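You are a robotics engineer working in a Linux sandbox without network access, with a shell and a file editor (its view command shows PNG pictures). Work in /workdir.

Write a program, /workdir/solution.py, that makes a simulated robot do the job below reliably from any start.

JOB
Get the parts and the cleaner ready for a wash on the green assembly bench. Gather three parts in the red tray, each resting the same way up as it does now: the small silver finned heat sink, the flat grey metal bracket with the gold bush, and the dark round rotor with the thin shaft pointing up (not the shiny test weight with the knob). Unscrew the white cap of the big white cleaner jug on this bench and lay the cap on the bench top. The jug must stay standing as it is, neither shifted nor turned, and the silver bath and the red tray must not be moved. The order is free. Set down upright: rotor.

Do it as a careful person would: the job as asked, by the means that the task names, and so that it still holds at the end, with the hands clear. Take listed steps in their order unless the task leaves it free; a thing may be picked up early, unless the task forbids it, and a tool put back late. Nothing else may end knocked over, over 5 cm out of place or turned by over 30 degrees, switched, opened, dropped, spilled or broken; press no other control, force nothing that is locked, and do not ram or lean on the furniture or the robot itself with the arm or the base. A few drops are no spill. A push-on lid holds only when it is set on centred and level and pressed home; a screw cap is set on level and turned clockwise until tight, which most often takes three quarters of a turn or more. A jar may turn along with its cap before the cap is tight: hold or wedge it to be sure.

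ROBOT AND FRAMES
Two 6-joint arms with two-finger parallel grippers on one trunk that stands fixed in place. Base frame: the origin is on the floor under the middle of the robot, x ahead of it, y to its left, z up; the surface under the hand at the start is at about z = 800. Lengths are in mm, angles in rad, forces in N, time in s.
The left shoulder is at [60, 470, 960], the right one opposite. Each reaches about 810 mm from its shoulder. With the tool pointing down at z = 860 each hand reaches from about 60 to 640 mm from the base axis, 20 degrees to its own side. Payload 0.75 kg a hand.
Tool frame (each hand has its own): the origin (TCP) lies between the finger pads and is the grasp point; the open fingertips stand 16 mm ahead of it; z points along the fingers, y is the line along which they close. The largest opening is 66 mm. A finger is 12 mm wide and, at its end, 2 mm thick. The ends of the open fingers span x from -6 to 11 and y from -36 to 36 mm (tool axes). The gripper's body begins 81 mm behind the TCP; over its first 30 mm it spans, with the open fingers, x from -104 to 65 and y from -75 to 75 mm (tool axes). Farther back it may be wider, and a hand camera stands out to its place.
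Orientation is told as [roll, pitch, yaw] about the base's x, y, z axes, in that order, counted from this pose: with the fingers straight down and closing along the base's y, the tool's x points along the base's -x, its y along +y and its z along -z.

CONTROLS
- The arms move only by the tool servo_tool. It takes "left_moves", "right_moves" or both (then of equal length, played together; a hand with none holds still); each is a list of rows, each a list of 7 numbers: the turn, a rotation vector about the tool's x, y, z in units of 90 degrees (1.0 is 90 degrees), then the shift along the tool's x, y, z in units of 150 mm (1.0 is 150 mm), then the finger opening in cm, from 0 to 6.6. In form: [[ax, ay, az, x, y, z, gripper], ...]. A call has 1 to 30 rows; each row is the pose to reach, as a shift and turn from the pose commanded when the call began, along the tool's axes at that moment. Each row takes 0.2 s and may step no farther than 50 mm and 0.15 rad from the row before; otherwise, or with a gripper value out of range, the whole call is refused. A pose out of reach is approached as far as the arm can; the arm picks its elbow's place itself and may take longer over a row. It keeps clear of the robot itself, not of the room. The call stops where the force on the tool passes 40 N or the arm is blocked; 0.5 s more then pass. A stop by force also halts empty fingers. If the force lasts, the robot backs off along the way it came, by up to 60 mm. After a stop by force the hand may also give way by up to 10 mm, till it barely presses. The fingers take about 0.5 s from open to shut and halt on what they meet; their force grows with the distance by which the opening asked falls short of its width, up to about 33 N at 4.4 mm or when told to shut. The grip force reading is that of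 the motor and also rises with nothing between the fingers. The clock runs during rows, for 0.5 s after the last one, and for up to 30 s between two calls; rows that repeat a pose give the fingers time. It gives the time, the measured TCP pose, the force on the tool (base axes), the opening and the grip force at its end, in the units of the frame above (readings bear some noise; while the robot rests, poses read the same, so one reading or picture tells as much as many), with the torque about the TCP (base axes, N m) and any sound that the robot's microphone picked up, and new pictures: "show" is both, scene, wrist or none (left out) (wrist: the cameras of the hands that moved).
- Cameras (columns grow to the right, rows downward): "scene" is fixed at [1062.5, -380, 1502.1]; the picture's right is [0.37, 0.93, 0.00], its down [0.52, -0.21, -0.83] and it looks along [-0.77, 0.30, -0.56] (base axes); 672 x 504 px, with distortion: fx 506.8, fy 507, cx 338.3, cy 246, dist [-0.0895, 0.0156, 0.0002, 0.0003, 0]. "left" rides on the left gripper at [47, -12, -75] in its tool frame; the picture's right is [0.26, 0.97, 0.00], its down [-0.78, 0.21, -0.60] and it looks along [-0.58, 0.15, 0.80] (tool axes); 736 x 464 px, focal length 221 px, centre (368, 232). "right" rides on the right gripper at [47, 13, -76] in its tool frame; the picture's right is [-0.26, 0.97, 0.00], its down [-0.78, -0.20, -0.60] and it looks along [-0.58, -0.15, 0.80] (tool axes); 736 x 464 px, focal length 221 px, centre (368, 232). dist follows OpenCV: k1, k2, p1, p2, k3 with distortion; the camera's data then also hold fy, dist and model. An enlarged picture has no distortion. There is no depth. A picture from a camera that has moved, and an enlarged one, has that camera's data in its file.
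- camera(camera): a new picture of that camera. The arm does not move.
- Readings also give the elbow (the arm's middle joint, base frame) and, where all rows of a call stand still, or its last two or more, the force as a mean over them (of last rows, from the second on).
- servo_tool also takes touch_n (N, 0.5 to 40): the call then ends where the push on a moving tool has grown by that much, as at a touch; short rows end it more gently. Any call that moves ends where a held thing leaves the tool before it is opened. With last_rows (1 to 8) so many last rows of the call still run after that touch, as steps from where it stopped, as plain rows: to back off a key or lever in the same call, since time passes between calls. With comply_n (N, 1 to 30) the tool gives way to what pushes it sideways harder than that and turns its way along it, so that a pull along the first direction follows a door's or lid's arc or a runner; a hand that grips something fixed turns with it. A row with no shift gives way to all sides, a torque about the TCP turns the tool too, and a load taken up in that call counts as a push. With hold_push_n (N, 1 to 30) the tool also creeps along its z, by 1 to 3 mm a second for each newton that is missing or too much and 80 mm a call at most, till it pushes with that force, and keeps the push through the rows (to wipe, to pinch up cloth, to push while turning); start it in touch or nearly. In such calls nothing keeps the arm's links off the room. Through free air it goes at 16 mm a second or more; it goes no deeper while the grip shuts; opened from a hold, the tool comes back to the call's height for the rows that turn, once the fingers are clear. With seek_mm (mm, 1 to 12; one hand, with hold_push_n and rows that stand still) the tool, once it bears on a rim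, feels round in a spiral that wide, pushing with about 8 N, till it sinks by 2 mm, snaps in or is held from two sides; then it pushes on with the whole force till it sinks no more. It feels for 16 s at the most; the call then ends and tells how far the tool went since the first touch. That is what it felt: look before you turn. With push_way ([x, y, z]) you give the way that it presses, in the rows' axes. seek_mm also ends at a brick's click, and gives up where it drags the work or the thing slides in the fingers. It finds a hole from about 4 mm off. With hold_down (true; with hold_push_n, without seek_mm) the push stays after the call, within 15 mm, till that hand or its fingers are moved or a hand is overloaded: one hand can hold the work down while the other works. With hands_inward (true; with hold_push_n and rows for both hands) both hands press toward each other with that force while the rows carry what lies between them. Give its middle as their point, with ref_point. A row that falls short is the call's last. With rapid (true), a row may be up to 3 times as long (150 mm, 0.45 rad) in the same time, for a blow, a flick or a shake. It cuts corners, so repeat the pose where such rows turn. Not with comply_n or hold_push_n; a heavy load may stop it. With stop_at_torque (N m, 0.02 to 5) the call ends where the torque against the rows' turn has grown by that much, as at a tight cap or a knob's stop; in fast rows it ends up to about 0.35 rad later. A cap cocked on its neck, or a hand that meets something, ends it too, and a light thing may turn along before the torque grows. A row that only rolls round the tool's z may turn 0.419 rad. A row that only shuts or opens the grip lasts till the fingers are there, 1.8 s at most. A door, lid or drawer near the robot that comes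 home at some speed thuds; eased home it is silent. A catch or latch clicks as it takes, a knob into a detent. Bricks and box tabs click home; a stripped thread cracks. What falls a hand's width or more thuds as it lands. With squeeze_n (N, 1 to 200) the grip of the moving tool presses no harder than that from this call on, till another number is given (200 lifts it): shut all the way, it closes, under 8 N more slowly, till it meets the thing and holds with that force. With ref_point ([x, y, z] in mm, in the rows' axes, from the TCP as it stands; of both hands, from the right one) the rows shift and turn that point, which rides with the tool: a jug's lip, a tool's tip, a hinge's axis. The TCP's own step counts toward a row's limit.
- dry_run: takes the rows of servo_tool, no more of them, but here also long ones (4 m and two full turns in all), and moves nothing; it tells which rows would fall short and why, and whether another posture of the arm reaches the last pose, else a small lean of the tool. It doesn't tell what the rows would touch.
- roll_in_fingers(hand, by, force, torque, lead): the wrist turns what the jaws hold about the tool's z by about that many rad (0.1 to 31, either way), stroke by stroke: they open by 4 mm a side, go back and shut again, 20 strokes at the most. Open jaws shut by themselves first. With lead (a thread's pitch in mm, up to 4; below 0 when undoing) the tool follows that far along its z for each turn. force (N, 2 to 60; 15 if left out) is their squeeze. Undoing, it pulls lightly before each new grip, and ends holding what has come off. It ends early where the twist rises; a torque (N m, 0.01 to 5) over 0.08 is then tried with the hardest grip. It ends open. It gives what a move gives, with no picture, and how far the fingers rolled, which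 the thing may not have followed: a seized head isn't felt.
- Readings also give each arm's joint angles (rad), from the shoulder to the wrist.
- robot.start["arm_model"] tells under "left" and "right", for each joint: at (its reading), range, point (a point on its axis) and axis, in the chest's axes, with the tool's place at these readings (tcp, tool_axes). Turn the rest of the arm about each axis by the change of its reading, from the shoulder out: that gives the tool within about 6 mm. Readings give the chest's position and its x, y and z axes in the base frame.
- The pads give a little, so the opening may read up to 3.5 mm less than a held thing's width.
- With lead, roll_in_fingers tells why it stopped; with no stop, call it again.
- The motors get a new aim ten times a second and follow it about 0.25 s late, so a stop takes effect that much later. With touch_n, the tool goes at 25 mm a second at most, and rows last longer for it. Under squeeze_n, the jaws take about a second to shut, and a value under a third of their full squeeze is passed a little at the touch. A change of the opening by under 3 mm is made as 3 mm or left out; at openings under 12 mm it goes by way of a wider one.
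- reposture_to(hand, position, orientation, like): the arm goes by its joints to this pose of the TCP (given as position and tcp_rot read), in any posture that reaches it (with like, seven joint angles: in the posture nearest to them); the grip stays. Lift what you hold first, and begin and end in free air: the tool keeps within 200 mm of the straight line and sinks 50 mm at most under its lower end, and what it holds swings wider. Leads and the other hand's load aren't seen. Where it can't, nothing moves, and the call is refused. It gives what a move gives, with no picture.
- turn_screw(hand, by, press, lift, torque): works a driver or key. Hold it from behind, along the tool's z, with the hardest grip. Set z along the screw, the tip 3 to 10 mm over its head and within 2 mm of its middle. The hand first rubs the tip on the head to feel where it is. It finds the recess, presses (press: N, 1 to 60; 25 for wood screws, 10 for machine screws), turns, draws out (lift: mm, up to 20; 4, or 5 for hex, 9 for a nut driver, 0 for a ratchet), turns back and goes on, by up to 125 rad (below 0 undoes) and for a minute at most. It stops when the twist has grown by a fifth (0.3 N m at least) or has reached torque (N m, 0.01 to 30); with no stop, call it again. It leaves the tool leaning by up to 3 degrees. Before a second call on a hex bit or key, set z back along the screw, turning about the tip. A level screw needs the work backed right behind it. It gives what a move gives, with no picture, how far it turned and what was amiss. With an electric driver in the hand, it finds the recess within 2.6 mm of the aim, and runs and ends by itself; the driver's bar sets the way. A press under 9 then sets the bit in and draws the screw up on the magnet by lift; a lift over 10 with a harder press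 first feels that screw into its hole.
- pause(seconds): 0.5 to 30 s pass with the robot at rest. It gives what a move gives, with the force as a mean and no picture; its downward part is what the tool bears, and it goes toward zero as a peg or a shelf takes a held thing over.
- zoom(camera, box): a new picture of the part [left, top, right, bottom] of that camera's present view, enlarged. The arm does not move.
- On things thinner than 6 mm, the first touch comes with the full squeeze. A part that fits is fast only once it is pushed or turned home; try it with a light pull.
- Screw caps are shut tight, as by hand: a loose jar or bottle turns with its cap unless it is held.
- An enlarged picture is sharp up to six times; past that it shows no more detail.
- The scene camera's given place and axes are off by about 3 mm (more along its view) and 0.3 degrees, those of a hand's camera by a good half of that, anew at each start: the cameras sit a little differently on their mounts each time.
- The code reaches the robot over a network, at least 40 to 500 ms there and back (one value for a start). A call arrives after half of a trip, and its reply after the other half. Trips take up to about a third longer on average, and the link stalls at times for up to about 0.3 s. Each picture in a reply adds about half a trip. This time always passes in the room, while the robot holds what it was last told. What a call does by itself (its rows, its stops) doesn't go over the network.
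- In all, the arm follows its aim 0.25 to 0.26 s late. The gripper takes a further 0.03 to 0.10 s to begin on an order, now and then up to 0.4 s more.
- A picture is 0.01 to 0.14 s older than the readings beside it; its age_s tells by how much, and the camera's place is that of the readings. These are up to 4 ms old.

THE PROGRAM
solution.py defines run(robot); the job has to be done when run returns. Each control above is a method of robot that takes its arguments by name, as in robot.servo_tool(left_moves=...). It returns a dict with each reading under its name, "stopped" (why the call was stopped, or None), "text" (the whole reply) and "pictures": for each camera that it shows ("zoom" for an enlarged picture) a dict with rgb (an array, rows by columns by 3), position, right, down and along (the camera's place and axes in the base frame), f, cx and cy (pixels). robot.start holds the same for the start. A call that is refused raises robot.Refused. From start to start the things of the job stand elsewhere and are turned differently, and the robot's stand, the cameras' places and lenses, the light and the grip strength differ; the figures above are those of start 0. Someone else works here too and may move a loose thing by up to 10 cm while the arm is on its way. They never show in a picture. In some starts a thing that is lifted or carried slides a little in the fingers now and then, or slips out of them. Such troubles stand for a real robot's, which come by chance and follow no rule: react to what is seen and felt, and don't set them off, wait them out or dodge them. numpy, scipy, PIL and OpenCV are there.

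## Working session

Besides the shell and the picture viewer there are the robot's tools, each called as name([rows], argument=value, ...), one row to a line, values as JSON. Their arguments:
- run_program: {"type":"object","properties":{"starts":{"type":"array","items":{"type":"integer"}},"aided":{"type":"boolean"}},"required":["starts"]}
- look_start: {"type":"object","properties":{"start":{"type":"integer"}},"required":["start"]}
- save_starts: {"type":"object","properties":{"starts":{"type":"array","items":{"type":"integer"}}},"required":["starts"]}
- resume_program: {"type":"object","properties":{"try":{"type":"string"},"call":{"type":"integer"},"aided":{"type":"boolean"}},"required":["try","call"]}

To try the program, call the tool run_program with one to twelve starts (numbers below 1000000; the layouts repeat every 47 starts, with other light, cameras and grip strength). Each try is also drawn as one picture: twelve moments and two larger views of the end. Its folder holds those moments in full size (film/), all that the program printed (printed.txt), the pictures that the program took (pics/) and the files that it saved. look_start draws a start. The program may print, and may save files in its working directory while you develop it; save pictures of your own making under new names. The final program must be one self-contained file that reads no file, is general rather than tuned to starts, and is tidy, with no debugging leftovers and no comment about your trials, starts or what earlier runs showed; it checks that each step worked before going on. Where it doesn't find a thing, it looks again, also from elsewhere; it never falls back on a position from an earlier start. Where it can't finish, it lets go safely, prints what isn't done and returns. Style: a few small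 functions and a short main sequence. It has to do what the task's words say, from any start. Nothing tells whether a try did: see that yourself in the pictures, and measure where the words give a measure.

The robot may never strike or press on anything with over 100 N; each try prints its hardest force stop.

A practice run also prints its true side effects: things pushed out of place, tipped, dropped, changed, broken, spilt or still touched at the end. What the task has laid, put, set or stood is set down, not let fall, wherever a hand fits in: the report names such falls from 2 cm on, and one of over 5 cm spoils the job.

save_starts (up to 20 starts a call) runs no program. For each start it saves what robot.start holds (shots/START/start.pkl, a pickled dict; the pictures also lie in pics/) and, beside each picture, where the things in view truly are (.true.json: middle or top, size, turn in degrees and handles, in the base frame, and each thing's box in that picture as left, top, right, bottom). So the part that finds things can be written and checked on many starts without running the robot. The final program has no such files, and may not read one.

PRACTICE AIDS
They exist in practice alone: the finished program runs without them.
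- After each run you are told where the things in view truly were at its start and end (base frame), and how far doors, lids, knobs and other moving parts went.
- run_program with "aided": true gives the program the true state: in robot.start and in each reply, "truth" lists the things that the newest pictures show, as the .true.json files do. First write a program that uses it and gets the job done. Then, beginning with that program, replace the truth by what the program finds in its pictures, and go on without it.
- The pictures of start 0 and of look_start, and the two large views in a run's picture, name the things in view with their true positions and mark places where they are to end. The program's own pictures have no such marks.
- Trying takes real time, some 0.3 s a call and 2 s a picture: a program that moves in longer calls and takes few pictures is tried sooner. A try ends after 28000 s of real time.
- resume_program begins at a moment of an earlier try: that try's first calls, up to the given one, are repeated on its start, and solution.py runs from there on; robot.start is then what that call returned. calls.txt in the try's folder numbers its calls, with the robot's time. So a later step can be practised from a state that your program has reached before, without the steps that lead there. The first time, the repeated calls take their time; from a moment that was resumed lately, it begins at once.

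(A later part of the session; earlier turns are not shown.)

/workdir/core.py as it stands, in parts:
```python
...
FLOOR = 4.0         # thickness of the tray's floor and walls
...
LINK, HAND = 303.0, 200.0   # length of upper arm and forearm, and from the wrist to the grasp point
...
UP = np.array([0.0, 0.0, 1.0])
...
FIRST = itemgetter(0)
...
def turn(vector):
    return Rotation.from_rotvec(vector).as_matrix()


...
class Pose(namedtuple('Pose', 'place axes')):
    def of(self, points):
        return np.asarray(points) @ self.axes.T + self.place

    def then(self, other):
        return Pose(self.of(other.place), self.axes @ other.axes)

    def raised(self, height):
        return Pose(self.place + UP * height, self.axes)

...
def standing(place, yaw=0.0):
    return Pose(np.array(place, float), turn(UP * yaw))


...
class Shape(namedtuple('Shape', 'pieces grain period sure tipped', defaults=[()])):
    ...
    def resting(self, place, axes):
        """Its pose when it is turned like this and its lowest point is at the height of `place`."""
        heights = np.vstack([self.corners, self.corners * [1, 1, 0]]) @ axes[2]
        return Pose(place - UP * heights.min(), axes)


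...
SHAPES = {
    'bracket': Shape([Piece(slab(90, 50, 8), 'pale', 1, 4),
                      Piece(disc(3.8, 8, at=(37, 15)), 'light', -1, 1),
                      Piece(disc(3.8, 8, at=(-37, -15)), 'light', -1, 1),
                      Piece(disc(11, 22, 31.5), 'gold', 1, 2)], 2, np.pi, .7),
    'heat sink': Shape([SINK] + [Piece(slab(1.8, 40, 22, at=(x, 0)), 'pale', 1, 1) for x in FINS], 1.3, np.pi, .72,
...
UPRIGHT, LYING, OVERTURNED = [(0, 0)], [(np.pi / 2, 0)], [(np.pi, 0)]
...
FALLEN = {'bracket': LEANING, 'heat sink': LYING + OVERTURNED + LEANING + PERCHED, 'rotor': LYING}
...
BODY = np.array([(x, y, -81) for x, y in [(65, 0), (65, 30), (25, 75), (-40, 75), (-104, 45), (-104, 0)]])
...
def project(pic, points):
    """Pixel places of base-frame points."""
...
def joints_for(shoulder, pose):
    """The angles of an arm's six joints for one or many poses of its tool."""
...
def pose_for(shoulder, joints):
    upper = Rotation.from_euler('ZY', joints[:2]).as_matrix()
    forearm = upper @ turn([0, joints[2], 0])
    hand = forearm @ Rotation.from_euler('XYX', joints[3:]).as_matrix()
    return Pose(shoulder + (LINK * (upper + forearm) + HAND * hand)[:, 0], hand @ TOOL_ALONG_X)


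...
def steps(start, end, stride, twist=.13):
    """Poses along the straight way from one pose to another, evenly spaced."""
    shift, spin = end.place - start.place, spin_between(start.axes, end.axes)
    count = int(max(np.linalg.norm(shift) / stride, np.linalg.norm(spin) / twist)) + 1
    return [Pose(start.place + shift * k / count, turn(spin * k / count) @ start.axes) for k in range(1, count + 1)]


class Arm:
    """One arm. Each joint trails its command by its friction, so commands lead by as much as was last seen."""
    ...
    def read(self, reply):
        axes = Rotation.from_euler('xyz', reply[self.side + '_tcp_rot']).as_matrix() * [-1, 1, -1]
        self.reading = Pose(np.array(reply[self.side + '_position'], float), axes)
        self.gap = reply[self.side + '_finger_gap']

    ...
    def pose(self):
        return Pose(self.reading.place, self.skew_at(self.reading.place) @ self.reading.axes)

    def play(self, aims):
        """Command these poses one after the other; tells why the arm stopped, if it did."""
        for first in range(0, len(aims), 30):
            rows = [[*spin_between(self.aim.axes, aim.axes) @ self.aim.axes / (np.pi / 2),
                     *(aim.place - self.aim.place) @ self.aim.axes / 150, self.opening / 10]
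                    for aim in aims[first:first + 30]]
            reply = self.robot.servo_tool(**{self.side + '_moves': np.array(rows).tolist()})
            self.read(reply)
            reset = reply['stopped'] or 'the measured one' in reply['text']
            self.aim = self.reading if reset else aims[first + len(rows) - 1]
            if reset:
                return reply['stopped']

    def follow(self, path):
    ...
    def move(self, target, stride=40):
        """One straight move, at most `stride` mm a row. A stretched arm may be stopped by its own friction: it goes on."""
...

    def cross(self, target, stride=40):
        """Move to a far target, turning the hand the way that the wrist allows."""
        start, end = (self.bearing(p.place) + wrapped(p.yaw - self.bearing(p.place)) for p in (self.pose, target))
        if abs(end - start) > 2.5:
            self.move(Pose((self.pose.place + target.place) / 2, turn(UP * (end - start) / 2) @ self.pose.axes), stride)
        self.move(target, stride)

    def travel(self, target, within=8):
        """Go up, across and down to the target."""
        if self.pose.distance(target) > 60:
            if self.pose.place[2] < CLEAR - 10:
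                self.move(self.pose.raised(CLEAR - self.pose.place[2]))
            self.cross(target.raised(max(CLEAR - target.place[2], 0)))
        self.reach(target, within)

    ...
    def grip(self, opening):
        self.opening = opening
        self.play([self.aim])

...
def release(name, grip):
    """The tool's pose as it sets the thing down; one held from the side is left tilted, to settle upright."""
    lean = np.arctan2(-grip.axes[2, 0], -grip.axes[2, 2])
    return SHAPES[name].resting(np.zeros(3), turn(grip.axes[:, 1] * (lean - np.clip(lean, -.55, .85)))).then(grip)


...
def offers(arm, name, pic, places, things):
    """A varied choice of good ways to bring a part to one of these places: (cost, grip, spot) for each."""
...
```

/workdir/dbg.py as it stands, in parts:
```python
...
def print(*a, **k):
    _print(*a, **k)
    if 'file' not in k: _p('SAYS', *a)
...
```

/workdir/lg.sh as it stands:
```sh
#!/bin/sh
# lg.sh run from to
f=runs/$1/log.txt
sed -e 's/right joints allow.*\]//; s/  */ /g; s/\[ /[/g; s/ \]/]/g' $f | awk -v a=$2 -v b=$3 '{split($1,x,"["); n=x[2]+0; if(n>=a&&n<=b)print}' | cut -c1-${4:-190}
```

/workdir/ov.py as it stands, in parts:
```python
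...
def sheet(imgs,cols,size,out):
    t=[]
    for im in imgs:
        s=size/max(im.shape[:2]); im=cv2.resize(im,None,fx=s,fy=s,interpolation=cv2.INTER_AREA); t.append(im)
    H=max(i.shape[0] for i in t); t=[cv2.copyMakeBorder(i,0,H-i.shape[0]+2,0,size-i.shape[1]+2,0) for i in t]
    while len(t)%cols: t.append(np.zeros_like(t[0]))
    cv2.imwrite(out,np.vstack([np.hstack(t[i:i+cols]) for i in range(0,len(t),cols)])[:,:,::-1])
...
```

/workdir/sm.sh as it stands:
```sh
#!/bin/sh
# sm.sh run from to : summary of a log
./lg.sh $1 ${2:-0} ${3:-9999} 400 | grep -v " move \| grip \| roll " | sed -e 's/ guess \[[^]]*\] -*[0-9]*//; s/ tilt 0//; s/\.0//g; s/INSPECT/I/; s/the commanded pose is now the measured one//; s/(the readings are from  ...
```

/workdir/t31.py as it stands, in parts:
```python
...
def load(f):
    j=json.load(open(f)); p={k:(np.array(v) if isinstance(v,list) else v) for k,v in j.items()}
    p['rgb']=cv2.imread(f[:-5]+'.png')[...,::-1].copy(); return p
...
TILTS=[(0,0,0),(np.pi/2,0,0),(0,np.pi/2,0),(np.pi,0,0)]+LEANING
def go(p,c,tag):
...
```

```bash
cd /workdir; f(){ ./sm.sh $1 $2 $3 400 | grep -v "TRAY\|CARRY\|FIND tray\| tray \[\|bracket" | sed -e 's/ skew.*//; s/FIND \([a-z ]*\) \[[^]]*\]/F \1/; s/TEXT.*stopped in/STOP/; s/(right hand): the force on the tool passed its limit//; s/ guess.*true/ true/' | cut -c1-150; }; f 030_start23 30 330
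```

```text
[46 61s] F heat sink [326.4 -406. 800.] 10 true [321, -406, 811] -170
[49 61s] F rotor [538.3 -286.3 800.] -0 true [539, -285, 825] 23
[53 73s] I 5 heat sink [0.87] [319.6 -403. 798.] 9 true [321, -406, 811] -170
[53 73s] PLAN heat sink angle 0 lean 0 effort 0 1 spot [412.1 -93.7 801.7] 75 clear 51 18
[55 75s] I 6 heat sink [0.89] [320.1 -404.3 797.9] 9 true [321, -406, 811] -170
[60 84s] SAB heat sink -986076883122344
[62 88s] SAYS gather: SABOTAGE
[85 108s] F heat sink False true [352, -191, 821] 80 tilt 166
[88 108s] F rotor [538.6 -285.9 800.] -0 true [539, -285, 825] 23
[92 131s] I 9 rotor [0.88] [535.8 -285. 802.4] -0 true [539, -285, 825] 23
[92 131s] PLAN rotor angle 15 lean 0 effort 0 0 spot [402.4 -92.3 802.1] 60 clear 26 22
[96 136s] I 10 rotor [0.82, 0.82, 0.82, 0.82, 0.82] [536.3 -285.1 800.8] -0 true [539, -285, 825] 23
[101 145s] STOP row 6 (right hand): the held thing left the tool; 
[101 145s] SAYS gather: stopped in row 6 (right hand): the held thing left the tool; 
[125 165s] F heat sink False true [352, -191, 821] 80 tilt 166
[147 165s] F rotor [526.7 -301.1 823.1] 148 TILT 92 true [506, -317, 818] -46 tilt 90
[152 213s] I 13 rotor [0.82, 0.83, 0.82, 0.82, 0.83] [532.9 -302.8 820.8] -107 TILT 88 TILT 92 true [506, -317, 818] -46 tilt 90
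[152 213s] PLAN rotor angle -105 lean 1 effort 7 7 spot [590. -175. 800.] 180 clear 17 28
[156 218s] I 14 rotor [0.74, 0.7, 0.76, 0.8, 0.73] [532.5 -301.3 822.] 135 TILT 93 TILT 88 true [506, -317, 818] -46 tilt 90
[164 234s] STOP row 3  at 40 N ; 
[165 235s] STOP row 4  at 40 N ; 
[166 237s] STOP row 6  at 40 N ; 
[167 239s] STOP row 5  at 40 N ; 
[168 241s] STOP row 4  at 40 N ; 
[169 243s] STOP row 7  at 40 N ; 
[170 246s] STOP row 6  at 40 N ; 
[170 246s] SAYS gather: stopped in row 6  at 40 N ; 
[196 272s] F heat sink False true [352, -191, 821] 80 tilt 166
[215 272s] F rotor [506.3 -246.1 824.4] 73 TILT 84 true [525, -252, 818] 74 tilt 90
[223 320s] I 17 rotor [0.83, 0.83, 0.83, 0.82, 0.83] [501.1 -242.8 821.1] 119 TILT 87 TILT 84 true [525, -252, 818] 74 tilt 90
[223 320s] PLAN rotor angle -75 lean 1 effort 3 7 spot [590. -185. 800.] 150 clear 20 29
[227 326s] I 18 rotor [0.8, 0.8, 0.85, 0.79, 0.85] [501.1 -242.4 822.7] -144 TILT 92 TILT 87 true [525, -252, 818] 74 tilt 90
[233 338s] STOP row 12 (right hand): the held thing left the tool; 
[233 338s] SAYS gather: stopped in row 12 (right hand): the held thing left the tool; 
[237 345s] STOP row 2  at 40 N ; 
[238 346s] STOP row 4  at 40 N ; 
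[259 363s] F heat sink False true [352, -191, 821] 80 tilt 166
[276 363s] F rotor [562.4 -232.5 823.2] 71 TILT 89 true [581, -242, 818] 63 tilt 90
[284 409s] I 21 rotor [0.81, 0.81, 0.81, 0.81, 0.83] [557.4 -228.6 822.8] -100 TILT 95 TILT 89 true [581, -242, 818] 63 tilt 90
[284 409s] PLAN rotor angle -75 lean 1.2 effort 11 7 spot [540. -325. 800.] 150 clear 63 28
[288 416s] I 22 rotor [0.82, 0.82, 0.82, 0.82, 0.82] [558.4 -229.5 825.] -49 TILT 93 TILT 95 true [581, -242, 818] 63 tilt 90
[297 431s] STOP row 3  at 40 N ; 
[298 433s] STOP row 4  at 40 N ; 
[302 439s] STOP row 3  at 40 N ; 
[303 441s] STOP row 4  at 40 N ; 
[304 443s] STOP row 6  at 40 N ; 
[313 457s] I 23 rotor [0.84, 0.83, 0.83, 0.84, 0.83] [538.3 -323.5 802.4] 150 true [534, -318, 825] 150
[325 464s] F heat sink False true [352, -191, 821] 80 tilt 166
[328 464s] F rotor [533.4 -319.6 800.] 0 true [534, -318, 825] 150
```

```bash
cd /workdir; f(){ ./sm.sh $1 $2 $3 400 | grep -v "TRAY\|CARRY\|FIND tray\| tray \[\|bracket" | sed -e 's/ skew.*//; s/FIND \([a-z ]*\) \[[^]]*\]/F \1/; s/TEXT.*stopped in/STOP/; s/(right hand): the force on the tool passed its limit//; s/ guess.*true/ true/' | cut -c1-150; }; f 030_start8 30 420; echo; f 030_start12 30 210
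```

```text
[53 75s] F heat sink [355.7 -512.6 800.] 121 true [357, -506, 811] 121
[56 75s] F rotor [574.3 -309.1 800.] -0 true [572, -302, 825] 29
[60 88s] I 5 heat sink [0.87] [357.8 -504.9 800.3] 121 true [357, -506, 811] 121
[60 88s] PLAN heat sink angle 180 lean 0 effort 0 0 spot [400. -78.4 803.3] -150 clear 134 21
[62 91s] I 6 heat sink [0.9] [357.5 -505.2 800.6] 121 true [357, -506, 811] 121
[67 100s] SAB heat sink -17.96885964424348
[69 107s] SAYS gather: SABOTAGE
[110 134s] F heat sink [407.3 -121. 825.1] -105 TILT 174 true [398, -125, 820] -103 tilt 9
[113 134s] F rotor [581.3 -300.3 800.] -0 true [572, -302, 825] 29
[118 182s] I 9 heat sink [0.69, 0.73, 0.7, 0.69, 0.67] [398.7 -127. 830.2] -103 TILT 173 TILT 174 true [398, -125, 820] -103 tilt 9
[118 182s] PLAN heat sink angle -90 lean -2.8 effort 59 6 spot [390. -405. 800.] 105 clear -4 53
[121 186s] I 10 heat sink [0.68, 0.68, 0.68, 0.69, 0.68] [399.2 -127. 830.5] -104 TILT 172 TILT 173 true [398, -125, 820] -103 tilt 9
[121 186s] SAYS gather: the hand has no room at the heat sink
[172 217s] F heat sink [418.2 -102.6 813.7] -77 TILT 20 true [398, -125, 820] -103 tilt 9
[175 217s] F rotor [579.4 -301.5 800.] -0 true [572, -302, 825] 29
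[180 277s] I 13 rotor [0.91] [571. -302.2 804.1] -0 true [572, -302, 825] 29
[180 277s] PLAN rotor angle 15 lean 0 effort 0 2 spot [296.9 -161.1 805.] 30 clear 127 11
[182 280s] I 14 rotor [0.82, 0.82, 0.82, 0.82, 0.82] [570.4 -303. 802.9] -0 true [572, -302, 825] 29
[187 289s] SAB rotor 20.84705027400912
[189 293s] SAYS gather: SABOTAGE
[247 322s] F heat sink [409.8 -97.1 810.9] 66 TILT 17 true [398, -125, 820] -103 tilt 9
[250 322s] F rotor [404.9 -209.7 800.] 0 true [397, -214, 825] 48
[254 386s] I 17 rotor [0.78, 0.78, 0.47, 0.78, 0.79] [398.3 -212.1 804.] 0 true [397, -214, 825] 48
[254 386s] PLAN rotor angle -45 lean 0 effort 4 4 spot [289.5 -154.1 805.4] 90 clear 8 10
[256 388s] I 18 rotor [0.84, 0.85, 0.84, 0.84, 0.84] [396.8 -213. 803.3] 0 true [397, -214, 825] 48
[271 413s] I 19 rotor [0.88] [292. -153.7 807.5] 90 true [293, -151, 829] 136
[294 420s] F heat sink [388. -107.6 820.3] -34 TILT 92 true [398, -125, 820] -103 tilt 9
[302 467s] I 20 heat sink [0.62, 0.62, 0.62, 0.62, 0.62] [383.2 -122.7 813.9] -9 TILT 90 TILT 92 true [398, -125, 820] -103 tilt 9
[302 467s] PLAN heat sink angle -90 lean 1.2 effort 25 7 spot [560. -225. 800.] 165 clear -1 95
[305 472s] I 21 heat sink [0.64, 0.6, 0.62, 0.6, 0.64] [379.5 -122.6 813.2] -26 TILT 91 TILT 90 true [398, -125, 820] -103 tilt 9
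[318 496s] I 22 heat sink [0.41, 0.39, 0.42, 0.43, 0.4] the hand does not see the heat sink where it was expected true [554, -238, 820] -12 tilt 90
[318 496s] SAYS gather: the hand does not see the heat sink where it was expected
[339 519s] I 25 rotor [0.85, 0.85, 0.86, 0.85, 0.85] [288.9 -160. 808.] 90 true [293, -151, 829] 136
[357 526s] F heat sink [361.8 -140.4 819.6] 30 TILT 179 true [554, -238, 820] -12 tilt 90
[363 560s] I 26 heat sink [0.73, 0.73, 0.74, 0.73, 0.73] [355.8 -146.1 817.9] 29 TILT 172 TILT 179 true [554, -238, 820] -12 tilt 90
[363 560s] PLAN heat sink angle 90 lean 2.6 effort 135 7 spot [510. -365. 800.] -135 clear -7 101
[366 564s] I 27 heat sink [0.78, 0.79, 0.78, 0.78, 0.79] [356.2 -146.2 815.7] 30 TILT 170 TILT 172 true [554, -238, 820] -12 tilt 90
[366 564s] SAYS gather: the hand has no room at the heat sink
[388 588s] I 30 rotor [0.83, 0.83, 0.84, 0.84, 0.83] [288.9 -158.4 807.8] 90 true [293, -151, 829] 136
[406 595s] F heat sink False true [554, -238, 820] -12 tilt 90

[36 42s] SAB rotor 1600398815525365
[38 44s] SAYS gather: SABOTAGE
[57 61s] F heat sink [388. -392.1 800.] 131 true [394, -398, 811] 132
[76 61s] F rotor [524. -104.7 814.7] 65 TILT 85 true [553, -125, 818] -116 tilt 90
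[81 84s] I 5 rotor [0.76, 0.76, 0.75, 0.76, 0.75] [526.7 -105.9 819.2] 174 TILT 91 TILT 85 true [553, -125, 818] -116 tilt 90
[81 84s] PLAN rotor angle -90 lean 1.8 effort 3 7 spot [590. -215.1 800.] 75 clear 17 26
[84 87s] I 6 rotor [0.72, 0.72, 0.72, 0.72, 0.72] [527.4 -106.1 819.3] 156 TILT 90 TILT 91 true [553, -125, 818] -116 tilt 90
[100 108s] I 7 rotor [0.7, 0.58, 0.69, 0.7, 0.68] [579.8 -211.4 795.] 75 true [591, -220, 825] -41
[109 114s] F heat sink [388. -392.1 800.] 131 true [394, -398, 811] 132
[112 114s] F rotor [584.1 -213.7 800.] 0 true [591, -220, 825] -41
[116 127s] I 8 heat sink [0.87] [396.6 -395.4 798.5] 131 true [394, -398, 811] 132
[116 127s] PLAN heat sink angle 180 lean 0 effort 0 0 spot [412.2 -83.3 810.4] -120 clear 69 20
[118 129s] I 9 heat sink [0.89] [395.6 -395. 798.5] 130 true [394, -398, 811] 132
[123 136s] SAB heat sink 11.401474152369714
[125 140s] SAYS gather: SABOTAGE
[151 158s] F heat sink [358.5 -195.7 827.8] 178 TILT 179 true [360, -196, 811] -3 tilt 180
[154 158s] F rotor [583.6 -212.7 800.] 0 true [591, -220, 825] -41
[160 188s] I 11 heat sink [0.68, 0.69, 0.68, 0.67, 0.85] [339.5 -193.7 812.5] 177 TILT 177 TILT 179 true [360, -196, 811] -3 tilt 180
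[160 188s] PLAN heat sink angle 0 lean 2.4 effort 41 7 spot [490. -255.1 800.] -30 clear 20 30
[161 190s] TEXT right hand out of reach, approached as far as the arm can: row 2 (row 2: the arm would meet the robot's body; short by 5 mm and 0 rad)
[162 191s] TEXT right hand out of reach, approached as far as the arm can: row 1 (row 1: the arm would meet the robot's body; short by 4 mm and 017 ra
[163 192s] TEXT right hand out of reach, approached as far as the arm can: row 1 (row 1: the arm would meet the robot's body; short by 12 mm and 035 r
[164 193s] TEXT right hand out of reach, approached as far as the arm can: row 1 (row 1: the arm would meet the robot's body; short by 4 mm and 017 ra
[165 193s] I 12 heat sink [0.84] [342.5 -193.8 812.3] 177 TILT 178 TILT 177 true [360, -196, 811] -3 tilt 180
[166 194s] TEXT right hand out of reach, approached as far as the arm can: row 3 (row 3: the arm would meet the robot's body; short by 9 mm and 0 rad)
[167 196s] TEXT right hand out of reach, approached as far as the arm can: row 3 (row 3: the arm would meet the robot's body; short by 3 mm and 0 rad)
[169 199s] SAYS gather: the fingers do not get round the heat sink
[197 224s] F heat sink [352.5 -187.1 816.9] 177 TILT 179 true [360, -196, 811] -3 tilt 180
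[200 224s] F rotor [583.5 -213.8 800.] 0 true [591, -220, 825] -41
[209 252s] I 14 heat sink [0.9] [349.5 -188.7 819.4] 177 TILT 177 TILT 179 true [360, -196, 811] -3 tilt 180
[209 252s] PLAN heat sink angle 0 lean 2.8 effort 1 7 spot [480. -255.1 800.] -30 clear 16 28
```

```bash
cd /workdir; ./lg.sh 030_start23 156 176 230 | grep -v TEXT | sed 's/\.0//g' | cut -c1-190; echo; ./lg.sh 030_start12 209 220 260 | sed 's/\.0//g' | cut -c1-230;  ./sm.sh 030_start8 400 410 250
```

```text
[156 218s] INSPECT 14 rotor [0.74, 0.7, 0.76, 0.8, 0.73] [532.5 -301.3 822.] 135 TILT 93 guess [532.9 -302.8 820.8] -107 TILT 88 true [506, -317, 818] -46 tilt 90 skew [-1.7 0.5 -0.4]
[157 220s] move r [517.7 -315.8 831.1] err [-0.6 -0.4 -0.5] [-0.2 0.1 0.1] F [4. -1. 6.] g 66 q [0.1 0.5 1.9 1.1 0.7 1.7] 
[158 222s] grip 56 -> 55.9 [517.4 -316.2 829.8] F [3. -1. 6.]
[159 223s] move r [517.7 -315.8 826.1] err [0. 0.5 -0.5] [-0. -0.2 0.] F [4. -0. 5.] g 55.9 q [0.1 0.5 1.9 1.1 0.6 1.7] 
[160 225s] grip 0 -> 37.2 [517.8 -315.2 825.5] F [-1. -0. 6.]
[160 225s] CARRY 54
[161 226s] move r [517.8 -315.2 880.1] err [-1.3 -0.3 -6.3] [-0.2 0.6 0.] F [-2. 0. -13.] g 37.2 q [0.1 0.4 1.9 1. 0.7 1.9] 
[162 228s] move r [517.8 -315.2 880.1] err [0.1 0.2 -2.1] [-0. 0.4 0.] F [-1. -0. -13.] g 37.2 q [0.1 0.4 1.9 1. 0.7 1.9] 
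[163 232s] move r [553.7 -246.1 875.9] err [-49. -17.1 -8.6] [-1.1 0.1 -0.5] F [-35. -12. -2.] g 37.2 q [0.3 1.1 0.5 0.4 2.1 1.] 
[170 246s] move r [589.4 -177.2 873.7] err [-74.9 -74.4 -13.2] [-43. 72.3 -80.5] F [-18. -5. -1.] g 37.2 q [0.3 1. 0.7 0.3 1.8 0.7] stopped in row 6 (right hand): the force on the tool passe
[170 246s] SAYS gather: stopped in row 6 (right hand): the force on the tool passed its limit at 40 N (the readings are from after the stop); the commanded pose is now the measured one
[171 248s] move r [514.5 -251.6 819.] err [-1.3 -0.9 8.5] [0.6 -0.4 -0.] F [24. 7. 18.] g 37.2 q [0.3 1. 0.8 0.3 1.7 0.7] 
[172 250s] grip 51 -> 51.1 [513.2 -252.5 827.7] F [-10. -4. -0.]
[173 253s] move r [513.2 -252.5 882.7] err [-4.2 -1.5 -6.] [-0.5 0.6 -0.3] F [-4. -1. -10.] g 51.1 q [0.3 0.9 0.8 0.3 1.9 0.7] 
[174 254s] grip 66 -> 66 [509.6 -253.8 879.2] F [14. 6. -5.]
[175 257s] move r [509.6 -253.8 940.] err [-1.3 -0.8 -4.4] [-0.3 0.5 0.1] F [-35. -11. -5.] g 66 q [0.3 0.9 0.6 0.3 2. 0.7] 
[176 260s] move r [300.3 -469.8 1158.3] err [-7.2 -4. 9.7] [0.4 -1.3 -0.3] F [2. 1. -11.] g 66 q [-0.1 -0.4 1.6 0. 1.9 -0.] 

[209 252s] INSPECT 14 heat sink [0.9] [349.5 -188.7 819.4] 177 TILT 177 guess [352.5 -187.1 816.9] 177 TILT 179 true [360, -196, 811] -3 tilt 180 skew [-1.7 4. 0.5]
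[209 252s] PLAN heat sink angle 0 lean 2.8 effort 1 7 spot [480. -255.1 800.] -30 clear 16 28
[210 254s] move r [328.6 -188.6 850.4] err [-4.6 0.9 24.] [1.8 -1.4 -0.5] F [-4. -5. 4.] g 65.9 q [1. 0.1 2.2 -0.5 0.6 -1.7] 
[211 255s] move r [328.6 -188.6 850.4] err [-1.6 1.3 25.6] [1.5 -1.6 0.4] F [-9. -10. 2.] g 65.9 q [1. 0.1 2.2 -0.6 0.6 -1.7] 
[212 256s] move r [328.6 -188.6 850.4] err [0.2 2.4 26.6] [1.7 -2. 0.4] F [-6. -10. 1.] g 65.9 q [1. 0.1 2.2 -0.6 0.6 -1.7] 
[213 257s] move r [328.6 -188.6 850.4] err [-2.4 4.3 26.] [2.8 -1.3 -1.1] F [-4. -5. 3.] g 65.9 q [1. 0.1 2.2 -0.5 0.6 -1.7] 
[214 257s] INSPECT 15 heat sink [0.89] [350.1 -189. 820.9] 177 TILT 178 guess [349.5 -188.7 819.4] 177 TILT 177 true [360, -196, 811] -3 tilt 180 skew [-1.7 4. 0.5]
[215 259s] move r [340.4 -188.6 829.5] err [-0.1 2.5 26.2] [2.5 -1.5 -0.9] F [-8. -9. 3.] g 65.9 q [0.9 0.2 2.1 -0.5 0.5 -1.8] 
[216 261s] move r [340.4 -188.6 829.5] err [3.5 3.2 29.5] [2.2 -2.7 0.1] F [-4. -7. 3.] g 65.9 q [0.9 0.2 2.1 -0.5 0.5 -1.8] 
[217 262s] move r [340.4 -188.6 829.5] err [2.9 4. 30.3] [2.2 -2.6 0.4] F [-5. -8. 4.] g 65.9 q [0.9 0.2 2.1 -0.5 0.5 -1.8] 
[218 264s] move r [340.4 -188.6 829.5] err [3.1 5.7 29.7] [2.5 -2.3 0.1] F [-9. -9. 2.] g 65.9 q [0.9 0.2 2.1 -0.5 0.5 -1.8] 
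[218 264s] SAYS gather: the fingers do not get round the heat sink
[219 265s] grip 66 -> 65.9 [343.9 -182.8 859.2] F [-6. -5. 4.]
[220 266s] move r [343.9 -182.8 914.2] err [3.9 -1.5 32.] [2.2 -2.7 -0.3] F [-0. 0. -10.] g 65.9 q [0.9 -0. 2. -0.4 0.7 -1.9] 
[406 595s] FIND heat sink [0.51, 0.44, 0.44, 0.36, 0.47, 0.5, 0.44, 0.44, 0.35, 0.62, 0.32, 0.3] False true [554, -238, 820] -12 tilt 90
```

```bash
cd /workdir; grep -h "out of reach" runs/030_start12/log.txt | head -3 | cut -c1-450; grep -l "out of reach" runs/0[12]*/log.txt; grep -h "out of reach" runs/02[5-9]*/log.txt | cut -c1-330 | head -8; ./lg.sh 030_start12 160 170 260 | grep -v TEXT | sed 's/\.0//g' | cut -c1-200
```

```text
[161 190s]    TEXT right hand out of reach, approached as far as the arm can: row 2 (row 2: the arm would meet the robot's body; short by 5.0 mm and 0.0 rad) / right joints allow a turn about the tool's z of: [3.84, -2.094]
[162 191s]    TEXT right hand out of reach, approached as far as the arm can: row 1 (row 1: the arm would meet the robot's body; short by 4.0 mm and 0.017 rad) / right joints allow a turn about the tool's z of: [3.84, -2.094]
[163 192s]    TEXT right hand out of reach, approached as far as the arm can: row 1 (row 1: the arm would meet the robot's body; short by 12.0 mm and 0.035 rad) / right joints allow a turn about the tool's z of: [3.84, -2.094]
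runs/013_start3/log.txt
runs/027_start4/log.txt
runs/027_start8/log.txt
runs/028_start11/log.txt
[376 525s]    TEXT right hand out of reach, approached as far as the arm can: row 9 (row 9: joint 5 at its end (1 is at the shoulder); short by 10.0 mm and 0.0 rad) / right joints allow a turn about the tool's z of: [2.967, -2.967]
[186 256s]    TEXT right hand out of reach, approached as far as the arm can: row 10 (row 10: joint 5 at its end (1 is at the shoulder); short by 7.0 mm and 0.0 rad) / right joints allow a turn about the tool's z of: [3.142, -2.967]
[229 262s]    TEXT right hand out of reach, approached as far as the arm can: row 22 (row 22: joint 5 at its end (1 is at the shoulder); short by 2.0 mm and 0.07 rad) / right joints allow a turn about the tool's z of: [2.967, -3.142]
[160 188s] INSPECT 11 heat sink [0.68, 0.69, 0.68, 0.67, 0.85] [339.5 -193.7 812.5] 177 TILT 177 guess [358.5 -195.7 827.8] 178 TILT 179 true [360, -196, 811] -3 tilt 180 skew [-1.6 3.9 0.5]
[160 188s] PLAN heat sink angle 0 lean 2.4 effort 41 7 spot [490. -255.1 800.] -30 clear 20 30
[161 190s] move r [307.8 -191.8 828.4] err [0.5 0.2 5.9] [0.6 -0.4 -0.4] F [-6. -9. 5.] g 65.9 q [1.2 0.3 2.3 -1.3 0.7 -0.8] 
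[162 191s] move r [307.8 -191.8 828.4] err [0.8 0.7 5.8] [0.6 -0.4 -0.4] F [-4. -8. 5.] g 65.9 q [1.2 0.3 2.3 -1.3 0.7 -0.8] 
[163 192s] move r [307.8 -191.8 828.4] err [0.8 0.8 5.6] [0.7 -0.4 -0.3] F [-4. -8. 5.] g 65.9 q [1.2 0.3 2.3 -1.3 0.7 -0.8] 
[164 193s] move r [307.8 -191.8 828.4] err [0.9 1. 5.7] [0.7 -0.4 -0.3] F [-5. -7. 5.] g 65.9 q [1.2 0.3 2.3 -1.3 0.7 -0.8] 
[165 193s] INSPECT 12 heat sink [0.84] [342.5 -193.8 812.3] 177 TILT 178 guess [339.5 -193.7 812.5] 177 TILT 177 true [360, -196, 811] -3 tilt 180 skew [-1.6 3.9 0.5]
[166 194s] move r [330.3 -193.4 810.4] err [-7.8 10.1 22.7] [1.9 -0.6 -0.] F [-5. -8. 5.] g 65.9 q [1.1 0.3 2.3 -1.3 0.7 -0.8] 
[167 196s] move r [330.3 -193.4 810.4] err [-5.6 4.7 20.6] [2.5 -0.6 -1.5] F [0. 5. 1.] g 65.9 q [1.1 0.3 2.3 -1.3 0.7 -0.8] 
[168 197s] move r [330.3 -193.4 810.4] err [-3.4 6.4 25.5] [3.2 -0.8 -1.9] F [-5. -7. 5.] g 65.9 q [1.1 0.3 2.3 -1.3 0.7 -0.8] 
[169 199s] move r [330.3 -193.4 810.4] err [-3.6 5.1 25.7] [3. -0.6 -1.7] F [-1. 3. 6.] g 65.9 q [1.1 0.3 2.3 -1.3 0.7 -0.8] 
[169 199s] SAYS gather: the fingers do not get round the heat sink
[170 200s] grip 66 -> 65.9 [326.7 -188.5 835.9] F [-1. 4. 6.]
```

```bash
cd /workdir; cat > t33.py <<'E'
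import pickle,numpy as np,core as C,sys
from core import *
st=pickle.load(open('shots/23/start.pkl','rb'))
class R: start=st
arm=Arm(R,'right'); pic=st['pictures']['scene']
rng=np.random.default_rng(1)
def bad(path):
    q=np.array([joints_for(arm.shoulder,p) for p in path])
    L=[np.linalg.norm(p.place-HAND*p.axes[:,2]-arm.shoulder) for p in path]
    low=min(p.of(np.vstack([BODY,BODY*[1,-1,1]]))[:,2].min() for p in path)
    return f"L{max(L):.0f} roll{abs(q[:,3]).max():.1f} bend{q[:,4].min():.1f}-{q[:,4].max():.1f} sp{abs(q[:,5]).max():.1f} j{abs(np.diff(q,axis=0)).max():.1f} z{low:.0f}"
for n in range(22):
    place=np.array([rng.uniform(380,660),rng.uniform(-420,-120),800.])
    part=SHAPES['rotor'].resting(place,turn(UP*rng.uniform(0,6.3))@turn([np.pi/2,0,0]))
    things={'rotor':part,'tray':standing([420,60,800],1.)}
    places=np.array([[x,y,800.] for x in range(400,620,30) for y in range(-400,-150,30)])
    offs=offers(arm,'rotor',pic,places,things); c,grip,spot=min(offs,key=FIRST)
    a=part.then(grip).raised(54); b=spot.then(release('rotor',grip)).raised(50)
    qa,qb=joints_for(arm.shoulder,a),joints_for(arm.shoulder,b)
    mid=Pose((a.place+b.place)/2,pose_for(arm.shoulder,(qa+qb)/2).axes)
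    print(place[:2].round(),f'c{c:.0f}',qa[2:].round(1),qb[2:].round(1),'|',bad(steps(a,b,20)),'|',bad(steps(a,mid,20)+steps(mid,b,20)))
E
python3 t33.py
```

```text
[ 523. -135.] c23 [0.7 0.5 1.4 1. ] [ 1.1  1.   0.6 -1.4] | L564 roll1.0 bend0.6-1.3 sp1.4 j0.2 z880 | L562 roll1.0 bend0.6-1.3 sp1.4 j0.2 z880
[ 646. -326.] c25 [ 0.6 -0.2  1.3 -0.8] [ 1.1  1.   0.6 -1.4] | L572 roll1.0 bend0.6-1.2 sp1.4 j0.2 z882 | L574 roll1.0 bend0.6-1.2 sp1.4 j0.1 z882
[ 612. -297.] c20 [ 0.6 -1.   1.5  2.2] [0.9 0.  1.8 0. ] | L563 roll0.9 bend1.3-1.8 sp2.1 j0.1 z870 | L573 roll0.9 bend1.5-1.8 sp2.1 j0.1 z870
[ 388. -194.] c14 [ 1.2 -0.4  1.5 -0.8] [ 1.  -1.   0.9  1.5] | L535 roll1.0 bend0.8-1.5 sp1.5 j0.2 z878 | L535 roll1.0 bend0.9-1.5 sp1.5 j0.1 z878
[ 472. -183.] c20 [0.8 0.  1.6 0.2] [ 1.1  1.   0.6 -1.4] | L554 roll1.0 bend0.6-1.4 sp1.4 j0.3 z881 | L556 roll1.0 bend0.6-1.5 sp1.4 j0.2 z881
[ 507. -380.] c11 [ 0.5 -0.4  2.1 -0.7] [ 1.2 -0.9  0.5  1.3] | L584 roll0.9 bend0.5-2.0 sp1.3 j0.3 z873 | L581 roll0.9 bend0.5-2.0 sp1.3 j0.2 z867
[ 437. -341.] c16 [ 2.1 -0.7  0.4 -2.1] [ 1.  -1.   0.9  1.5] | L535 roll1.0 bend0.4-0.9 sp3.1 j6.2 z878 | L535 roll1.0 bend0.4-0.9 sp1.9 j0.2 z876
[ 459. -274.] c10 [1.8 1.  1.  1.1] [ 1.1 -0.9  0.6  1.3] | L511 roll0.9 bend0.6-0.9 sp1.3 j0.1 z868 | L511 roll0.9 bend0.6-1.0 sp1.3 j0.1 z870
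[ 649. -203.] c42 [ 0.3 -0.   1.3 -1.4] [ 1.2  1.   0.6 -1.4] | L597 roll1.0 bend0.6-1.3 sp1.4 j0.2 z882 | L599 roll1.0 bend0.6-1.3 sp1.5 j0.1 z882
[ 458. -372.] c9 [1.8 0.9 1.1 1. ] [ 1.1 -0.9  0.6  1.3] | L511 roll0.9 bend0.6-1.0 sp1.3 j0.1 z868 | L511 roll0.9 bend0.6-1.0 sp1.3 j0.1 z870
[ 524. -385.] c10 [ 1.7 -1.   0.9 -1.2] [ 1.1 -0.9  0.6  1.3] | L511 roll0.9 bend0.6-0.9 sp1.3 j0.2 z863 | L511 roll1.0 bend0.6-0.9 sp1.3 j0.1 z861
[ 597. -236.] c10 [1.4 1.  0.7 1.6] [ 1.2 -0.9  0.5  1.3] | L510 roll0.9 bend0.5-0.7 sp1.6 j0.1 z865 | L520 roll0.9 bend0.5-0.8 sp1.6 j0.1 z866
[ 391. -261.] c11 [ 1.1 -0.4  1.8 -0.5] [ 1.1  0.9  0.6 -1.3] | L527 roll0.9 bend0.6-1.8 sp1.3 j0.2 z877 | L548 roll0.9 bend0.6-1.8 sp1.3 j0.2 z877
[ 397. -228.] c21 [ 1.9  0.   0.6 -0.1] [ 1.1 -0.   1.8 -0. ] | L523 roll0.1 bend0.7-1.8 sp0.1 j0.2 z892 | L523 roll0.0 bend0.7-1.8 sp0.1 j0.2 z892
[ 546. -342.] c14 [1.7 0.5 0.5 2.3] [ 1.2 -1.   0.6  1.4] | L506 roll1.0 bend0.5-0.6 sp2.3 j0.1 z878 | L506 roll1.0 bend0.5-0.6 sp2.3 j0.1 z878
[ 523. -267.] c13 [ 1.7 -0.6  0.5 -2.2] [ 1.1 -1.   0.8  1.5] | L516 roll1.0 bend0.5-0.9 sp3.1 j6.2 z878 | L516 roll1.0 bend0.5-0.8 sp2.0 j0.2 z876
[ 421. -174.] c12 [ 1.6 -0.9  1.  -1.1] [ 1.2 -0.9  0.5  1.3] | L493 roll0.9 bend0.5-1.0 sp1.3 j0.1 z861 | L493 roll0.9 bend0.5-1.0 sp1.3 j0.1 z859
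[ 600. -363.] c16 [ 1.5  0.2  0.5 -0.4] [0.9 0.  1.8 0. ] | L542 roll0.1 bend0.6-1.8 sp0.2 j0.1 z891 | L542 roll0.2 bend0.6-1.8 sp0.3 j0.1 z891
[ 434. -396.] c13 [2.2 0.8 0.5 1.8] [ 1.  -1.   0.9  1.5] | L535 roll1.0 bend0.4-0.9 sp2.2 j0.2 z878 | L535 roll1.0 bend0.5-0.9 sp1.9 j0.1 z878
[ 621. -157.] c36 [ 0.4  0.   1.2 -0.9] [ 1.1  1.   0.6 -1.3] | L579 roll1.0 bend0.6-1.1 sp1.3 j0.2 z884 | L581 roll1.0 bend0.6-1.1 sp1.3 j0.2 z884
[ 457. -418.] c11 [ 2.1 -1.2  0.8 -1.1] [ 1.1  0.9  0.6 -1.3] | L513 roll1.0 bend0.6-0.8 sp1.3 j0.2 z870 | L513 roll1.0 bend0.6-0.9 sp1.3 j0.2 z870
[ 582. -169.] c28 [ 0.6 -0.1  1.3  0.4] [ 1.1  1.   0.6 -1.3] | L568 roll1.0 bend0.6-1.1 sp1.3 j0.3 z884 | L575 roll1.0 bend0.6-1.2 sp1.3 j0.3 z884
```

```bash
cd /workdir; python3 - <<'E'
s=open('core.py').read()
def rep(a,b):
    global s
    assert s.count(a)==1,(a,s.count(a)); s=s.replace(a,b)
a=s.index("    def cross(self, target, stride=40):"); b=s.index("    def travel(self")
s=s[:a]+'''    def cross(self, target, stride=40):
        """Move to a far target, turning the hand the way round that the wrist allows and tilting it no more than needed."""
        start, end = (joints_for(self.shoulder, pose) for pose in (self.pose, target))
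        if np.abs(end - start)[[0, 3, 5]].sum() > 2.6:
            half = pose_for(self.shoulder, (start + end) / 2).axes
            up = half @ (self.pose.axes[2] + target.axes[2])
            level = Rotation.align_vectors([UP], [up])[0].as_matrix()
            self.move(Pose((self.pose.place + target.place) / 2, level @ half), stride)
        self.move(target, stride)

'''+s[b:]
rep("""            reset = reply['stopped'] or 'the measured one' in reply['text']
            self.aim = self.reading if reset else aims[first + len(rows) - 1]
            if reset:
                return reply['stopped']
""","""            stopped = reply['stopped'] or ('out of reach' in reply['text'] and 'out of reach')
            if stopped or 'the measured one' in reply['text']:
                self.aim = self.reading
                return stopped
            self.aim = aims[first + len(rows) - 1]
""")
open('core.py','w').write(s)
E
python3 -c "import scipy;print(scipy.__version__)"
cat > t34.py <<'E'
import pickle,numpy as np,core as C,sys
from core import *
st=pickle.load(open('shots/23/start.pkl','rb'))
class R: start=st
arm=Arm(R,'right'); pic=st['pictures']['scene']
rng=np.random.default_rng(1)
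def bad(path):
    q=np.array([joints_for(arm.shoulder,p) for p in path])
    L=[np.linalg.norm(p.place-HAND*p.axes[:,2]-arm.shoulder) for p in path]
    return f"L{max(L):.0f}/{max(L[0],L[-1]):.0f} roll{abs(q[:,3]).max():.1f} bend{q[:,4].min():.1f}-{q[:,4].max():.1f} sp{abs(q[:,5]).max():.1f} j{abs(np.diff(q,axis=0)).max():.1f}"
def way(a,b):
    path=[a]; arm.reading=a
    def mv(t,s): path.extend(steps(arm.reading,t,20)); arm.reading=t; n.append(1)
    n=[]; arm.move=mv; arm.cross(b); return path,len(n)
for k in range(60):
    place=np.array([rng.uniform(380,680),rng.uniform(-420,-120),800.])
    name='rotor' if k<30 else 'bracket'
    part=SHAPES[name].resting(place,turn(UP*rng.uniform(0,6.3))@turn([np.pi/2*(k<30),0,0]))
    things={name:part,'tray':standing([rng.uniform(380,480),30,800],rng.uniform(0,3))}
    places=np.array([[x,y,800.] for x in range(400,620,30) for y in range(-400,-150,30)]) if k<30 else things['tray'].of(list(product(range(-80, 81, 20), range(-40, 41, 20), [FLOOR])))
    offs=offers(arm,name,pic,places,things); c,grip,spot=min(offs[:3],key=FIRST)
    a=part.then(grip).raised(54); b=spot.then(release(name,grip)).raised(50)
    qa,qb=joints_for(arm.shoulder,a),joints_for(arm.shoulder,b)
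    p,n=way(a,b)
    if n>1: print(name[0],f'c{c:.0f}',qa[2:].round(1),qb[2:].round(1),'|',bad([a]+steps(a,b,20)),'|',bad(p), f'tilt {max(x.then(grip.inverse).tilt for x in p):.2f}')
E
python3 t34.py 2>&1 | cut -c1-170
```

```text
1.16.1
r c24 [0.6 0.5 1.4 1. ] [ 1.   0.7  1.6 -2.2] | L576/576 roll0.8 bend1.2-1.6 sp2.2 j0.2 | L576/576 roll0.7 bend1.1-1.6 sp2.2 j0.2 tilt 1.57
r c24 [ 0.6 -0.3  1.5 -0.3] [ 1.   0.7  1.7 -2.2] | L576/576 roll0.7 bend1.1-1.7 sp2.2 j0.2 | L576/576 roll0.7 bend0.9-1.7 sp2.2 j0.2 tilt 1.57
r c27 [ 0.7  0.   1.2 -0.2] [ 1.3  1.1  0.8 -1.7] | L565/565 roll1.1 bend0.7-1.2 sp1.7 j0.3 | L565/565 roll1.1 bend0.8-1.2 sp1.7 j0.2 tilt 1.57
r c12 [ 0.7 -0.3  1.8 -0.6] [ 1.  -1.   0.9  1.5] | L571/571 roll1.0 bend0.8-1.8 sp1.5 j0.2 | L571/571 roll1.0 bend0.8-1.8 sp1.5 j0.2 tilt 1.57
r c24 [ 0.8 -0.5  1.3 -0.9] [ 1.  -0.9  1.2  1.8] | L561/561 roll0.9 bend1.1-1.3 sp1.8 j0.1 | L561/561 roll0.9 bend1.0-1.3 sp1.8 j0.2 tilt 1.57
r c27 [0.5 0.3 1.5 0.1] [ 1.4 -0.9  1.2  2.1] | L588/588 roll0.9 bend0.9-1.5 sp2.1 j0.2 | L588/588 roll0.9 bend0.8-1.5 sp2.1 j0.2 tilt 1.57
r c10 [ 1.6 -1.   0.9 -1.2] [ 1.5  1.   1.  -2. ] | L454/439 roll1.0 bend0.9-1.0 sp2.0 j0.2 | L486/439 roll1.0 bend0.9-1.2 sp2.0 j0.2 tilt 1.57
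r c23 [ 0.6 -1.   1.5  2.1] [ 1.6 -0.7  0.6 -1.9] | L582/582 roll1.0 bend0.6-1.5 sp3.1 j6.2 | L582/582 roll1.0 bend0.6-1.5 sp2.1 j0.2 tilt 1.57
r c14 [ 1.7 -0.6  0.5 -2.2] [ 1.3 -0.9  1.3  2.1] | L493/484 roll0.9 bend0.5-1.3 sp3.1 j6.2 | L484/484 roll0.9 bend0.5-1.3 sp2.2 j0.2 tilt 1.57
r c24 [0.6 0.2 1.2 0.8] [ 1.4  0.9  1.3 -2.1] | L574/574 roll0.9 bend0.8-1.3 sp2.1 j0.2 | L574/574 roll0.9 bend0.8-1.3 sp2.1 j0.2 tilt 1.57
r c12 [ 2.  -1.2  0.8 -1.1] [ 1.3  1.   1.  -1.8] | L481/481 roll1.2 bend0.7-1.0 sp1.8 j0.2 | L482/481 roll1.2 bend0.8-1.1 sp1.8 j0.2 tilt 1.57
r c10 [ 1.9 -1.   0.9 -1.1] [ 1.5 -0.9  1.2  2.1] | L446/446 roll1.0 bend0.9-1.2 sp3.1 j6.2 | L446/446 roll1.0 bend0.8-1.2 sp2.1 j0.2 tilt 1.57
r c15 [2.1 0.8 0.5 1.9] [ 1.   0.9  1.3 -1.9] | L527/527 roll0.9 bend0.5-1.3 sp3.1 j6.2 | L527/527 roll0.9 bend0.5-1.3 sp1.9 j0.2 tilt 1.57
r c11 [1.  0.6 1.7 0.9] [ 1.1  0.8  1.3 -1.9] | L528/527 roll0.8 bend1.2-1.7 sp1.9 j0.1 | L538/527 roll0.8 bend1.0-1.7 sp1.9 j0.2 tilt 1.57
r c23 [ 0.5 -0.1  1.7 -0.7] [ 1.5 -1.1  1.   1.9] | L587/587 roll1.1 bend0.8-1.7 sp1.9 j0.2 | L587/587 roll1.1 bend0.7-1.7 sp1.9 j0.2 tilt 1.57
r c11 [ 1.8 -1.   0.9 -1.2] [ 1.3 -0.8  1.4  2.1] | L489/489 roll1.0 bend0.9-1.4 sp3.1 j6.2 | L489/489 roll1.0 bend0.9-1.4 sp2.1 j0.2 tilt 1.57
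r c13 [0.6 0.3 1.9 0.7] [ 0.9  0.9  1.3 -1.9] | L577/577 roll0.9 bend1.3-1.9 sp1.9 j0.1 | L577/577 roll0.9 bend1.0-1.9 sp1.9 j0.2 tilt 1.57
r c10 [0.7 0.1 2.1 0.1] [ 1.3 -0.9  1.1  1.9] | L567/567 roll0.9 bend1.1-2.1 sp1.9 j0.2 | L567/567 roll0.9 bend1.0-2.1 sp1.9 j0.2 tilt 1.57
r c10 [ 1.  -0.3  1.9 -0.5] [ 1.4 -1.   0.6  1.5] | L534/534 roll1.0 bend0.6-1.9 sp1.5 j0.3 | L536/534 roll1.0 bend0.6-1.9 sp1.5 j0.3 tilt 1.57
r c11 [ 1.4 -1.   0.7 -1.6] [ 1.5 -1.1  0.8  1.7] | L471/471 roll1.1 bend0.7-0.8 sp3.1 j6.2 | L551/471 roll1.1 bend0.6-1.3 sp1.7 j0.2 tilt 1.57
r c13 [0.8 0.2 1.9 0.4] [ 1.2 -1.   0.7  1.6] | L562/562 roll1.0 bend0.7-1.9 sp1.6 j0.2 | L562/562 roll1.0 bend0.7-1.9 sp1.6 j0.2 tilt 1.57
r c11 [1.7 1.  0.9 1.2] [ 1.2 -1.   0.9  1.6] | L495/495 roll1.0 bend0.8-0.9 sp1.6 j0.1 | L529/495 roll1.0 bend0.9-1.3 sp1.6 j0.1 tilt 1.57
r c10 [1.3 0.9 0.7 1.6] [ 1.2  0.8  1.3 -2. ] | L501/499 roll0.9 bend0.7-1.3 sp3.1 j6.2 | L549/499 roll0.9 bend0.7-1.3 sp2.0 j0.2 tilt 1.57
r c10 [1.  0.4 1.8 0.5] [ 1.1 -0.9  1.2  1.8] | L528/528 roll0.9 bend1.2-1.8 sp1.8 j0.1 | L528/528 roll0.9 bend1.1-1.8 sp1.8 j0.1 tilt 1.57
b c3 [ 1.2  0.4  0.9 -0.9] [ 0.8 -0.3  1.1  0.9] | L561/561 roll0.4 bend0.7-1.1 sp0.9 j0.2 | L561/561 roll0.4 bend0.7-1.1 sp0.9 j0.2 tilt 0.00
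b c4 [ 1.1  0.5  1.2 -1.5] [ 0.8 -0.2  1.   0.5] | L560/560 roll0.5 bend0.8-1.2 sp1.5 j0.2 | L560/560 roll0.5 bend0.8-1.2 sp1.5 j0.2 tilt 0.00
b c3 [ 1.5 -0.2  0.8  0.7] [ 1.   0.3  1.2 -1.3] | L527/527 roll0.3 bend0.7-1.2 sp1.3 j0.1 | L527/527 roll0.3 bend0.7-1.2 sp1.3 j0.1 tilt 0.00
b c2 [ 1.4  0.5  0.9 -1.2] [ 0.8 -0.1  0.9  0.2] | L556/556 roll0.5 bend0.7-0.9 sp1.2 j0.1 | L556/556 roll0.5 bend0.7-0.9 sp1.2 j0.1 tilt 0.00
b c3 [ 1.7 -0.5  0.8  1.3] [ 0.7  0.2  1.  -0.5] | L565/565 roll0.5 bend0.7-1.0 sp1.3 j0.2 | L565/565 roll0.5 bend0.7-1.0 sp1.3 j0.1 tilt 0.00
b c3 [ 0.9 -0.7  1.   1.4] [ 1.1  0.2  0.5 -0.3] | L547/547 roll0.7 bend0.5-1.0 sp1.4 j0.2 | L547/547 roll0.7 bend0.5-1.0 sp1.4 j0.1 tilt 0.00
b c5 [ 1.8  0.8  1.  -2. ] [ 1.  -0.5  0.6  0.7] | L528/528 roll0.9 bend0.3-1.0 sp2.0 j0.3 | L528/528 roll0.9 bend0.3-1.0 sp2.0 j0.3 tilt 0.00
b c4 [ 0.7  0.5  1.1 -1.2] [ 1.3 -0.2  0.6  0.4] | L567/567 roll0.5 bend0.5-1.1 sp1.2 j0.1 | L567/567 roll0.5 bend0.5-1.1 sp1.2 j0.1 tilt 0.00
```

```bash
cd /workdir; cat > t35.py <<'E'
from t31 import *
import t31
t31.TILTS[:]=[Rotation.from_euler('xy',t).as_rotvec() for t in UPRIGHT+FALLEN['heat sink']+[(np.pi,.25),(np.pi+.25,0),(.16,0),(0,.16)]]
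for run,a,b,c in [('030_start8',440,640,[554,-238]),('030_start8',100,130,[398,-125]),('030_start23',80,110,[352,-191])]:
    best=None
    for f in sorted(glob.glob(f'runs/{run}/pics/*_zoom.json')):
        n=int(f.split('/')[-1][:3])
        if not a<=n<=b: continue
        p=load(f); px=project(p,[*c,818]); d=np.linalg.norm(px-np.array(p['rgb'].shape[1::-1])/2)-p['f']/20
        if p['position'][2]>1300 and (best is None or d<best[0]): best=(d,p,n)
    print(best[2],best[1]['f']); go(best[1],c,run)
ov.sheet(imgs,6,220,'v/a.png')
E
python3 t35.py
```

```text
472 3898.6
030_start8 | 0.46 | 0.68 | 0.56 | 0.62 | 0.38 | 0.46 | 0.35 | 0.40 | 0.38 | 0.48 | 0.65 | 0.47 | 0.41 [ 548. -241.  821.]
123 6206.8
030_start8 | 0.73 | 0.60 | 0.64 | 0.45 | 0.47 | 0.55 | 0.60 | 0.43 | 0.45 | 0.68 | 0.68 | 0.61 | 0.72 [ 391. -135.  813.]
95 3414.7
030_start23 | 0.45 | 0.51 | 0.74 | 0.66 | 0.40 | 0.50 | 0.47 | 0.41 | 0.45 | 0.75 | 0.81 | 0.46 | 0.42 [ 346. -191.  820.]
```

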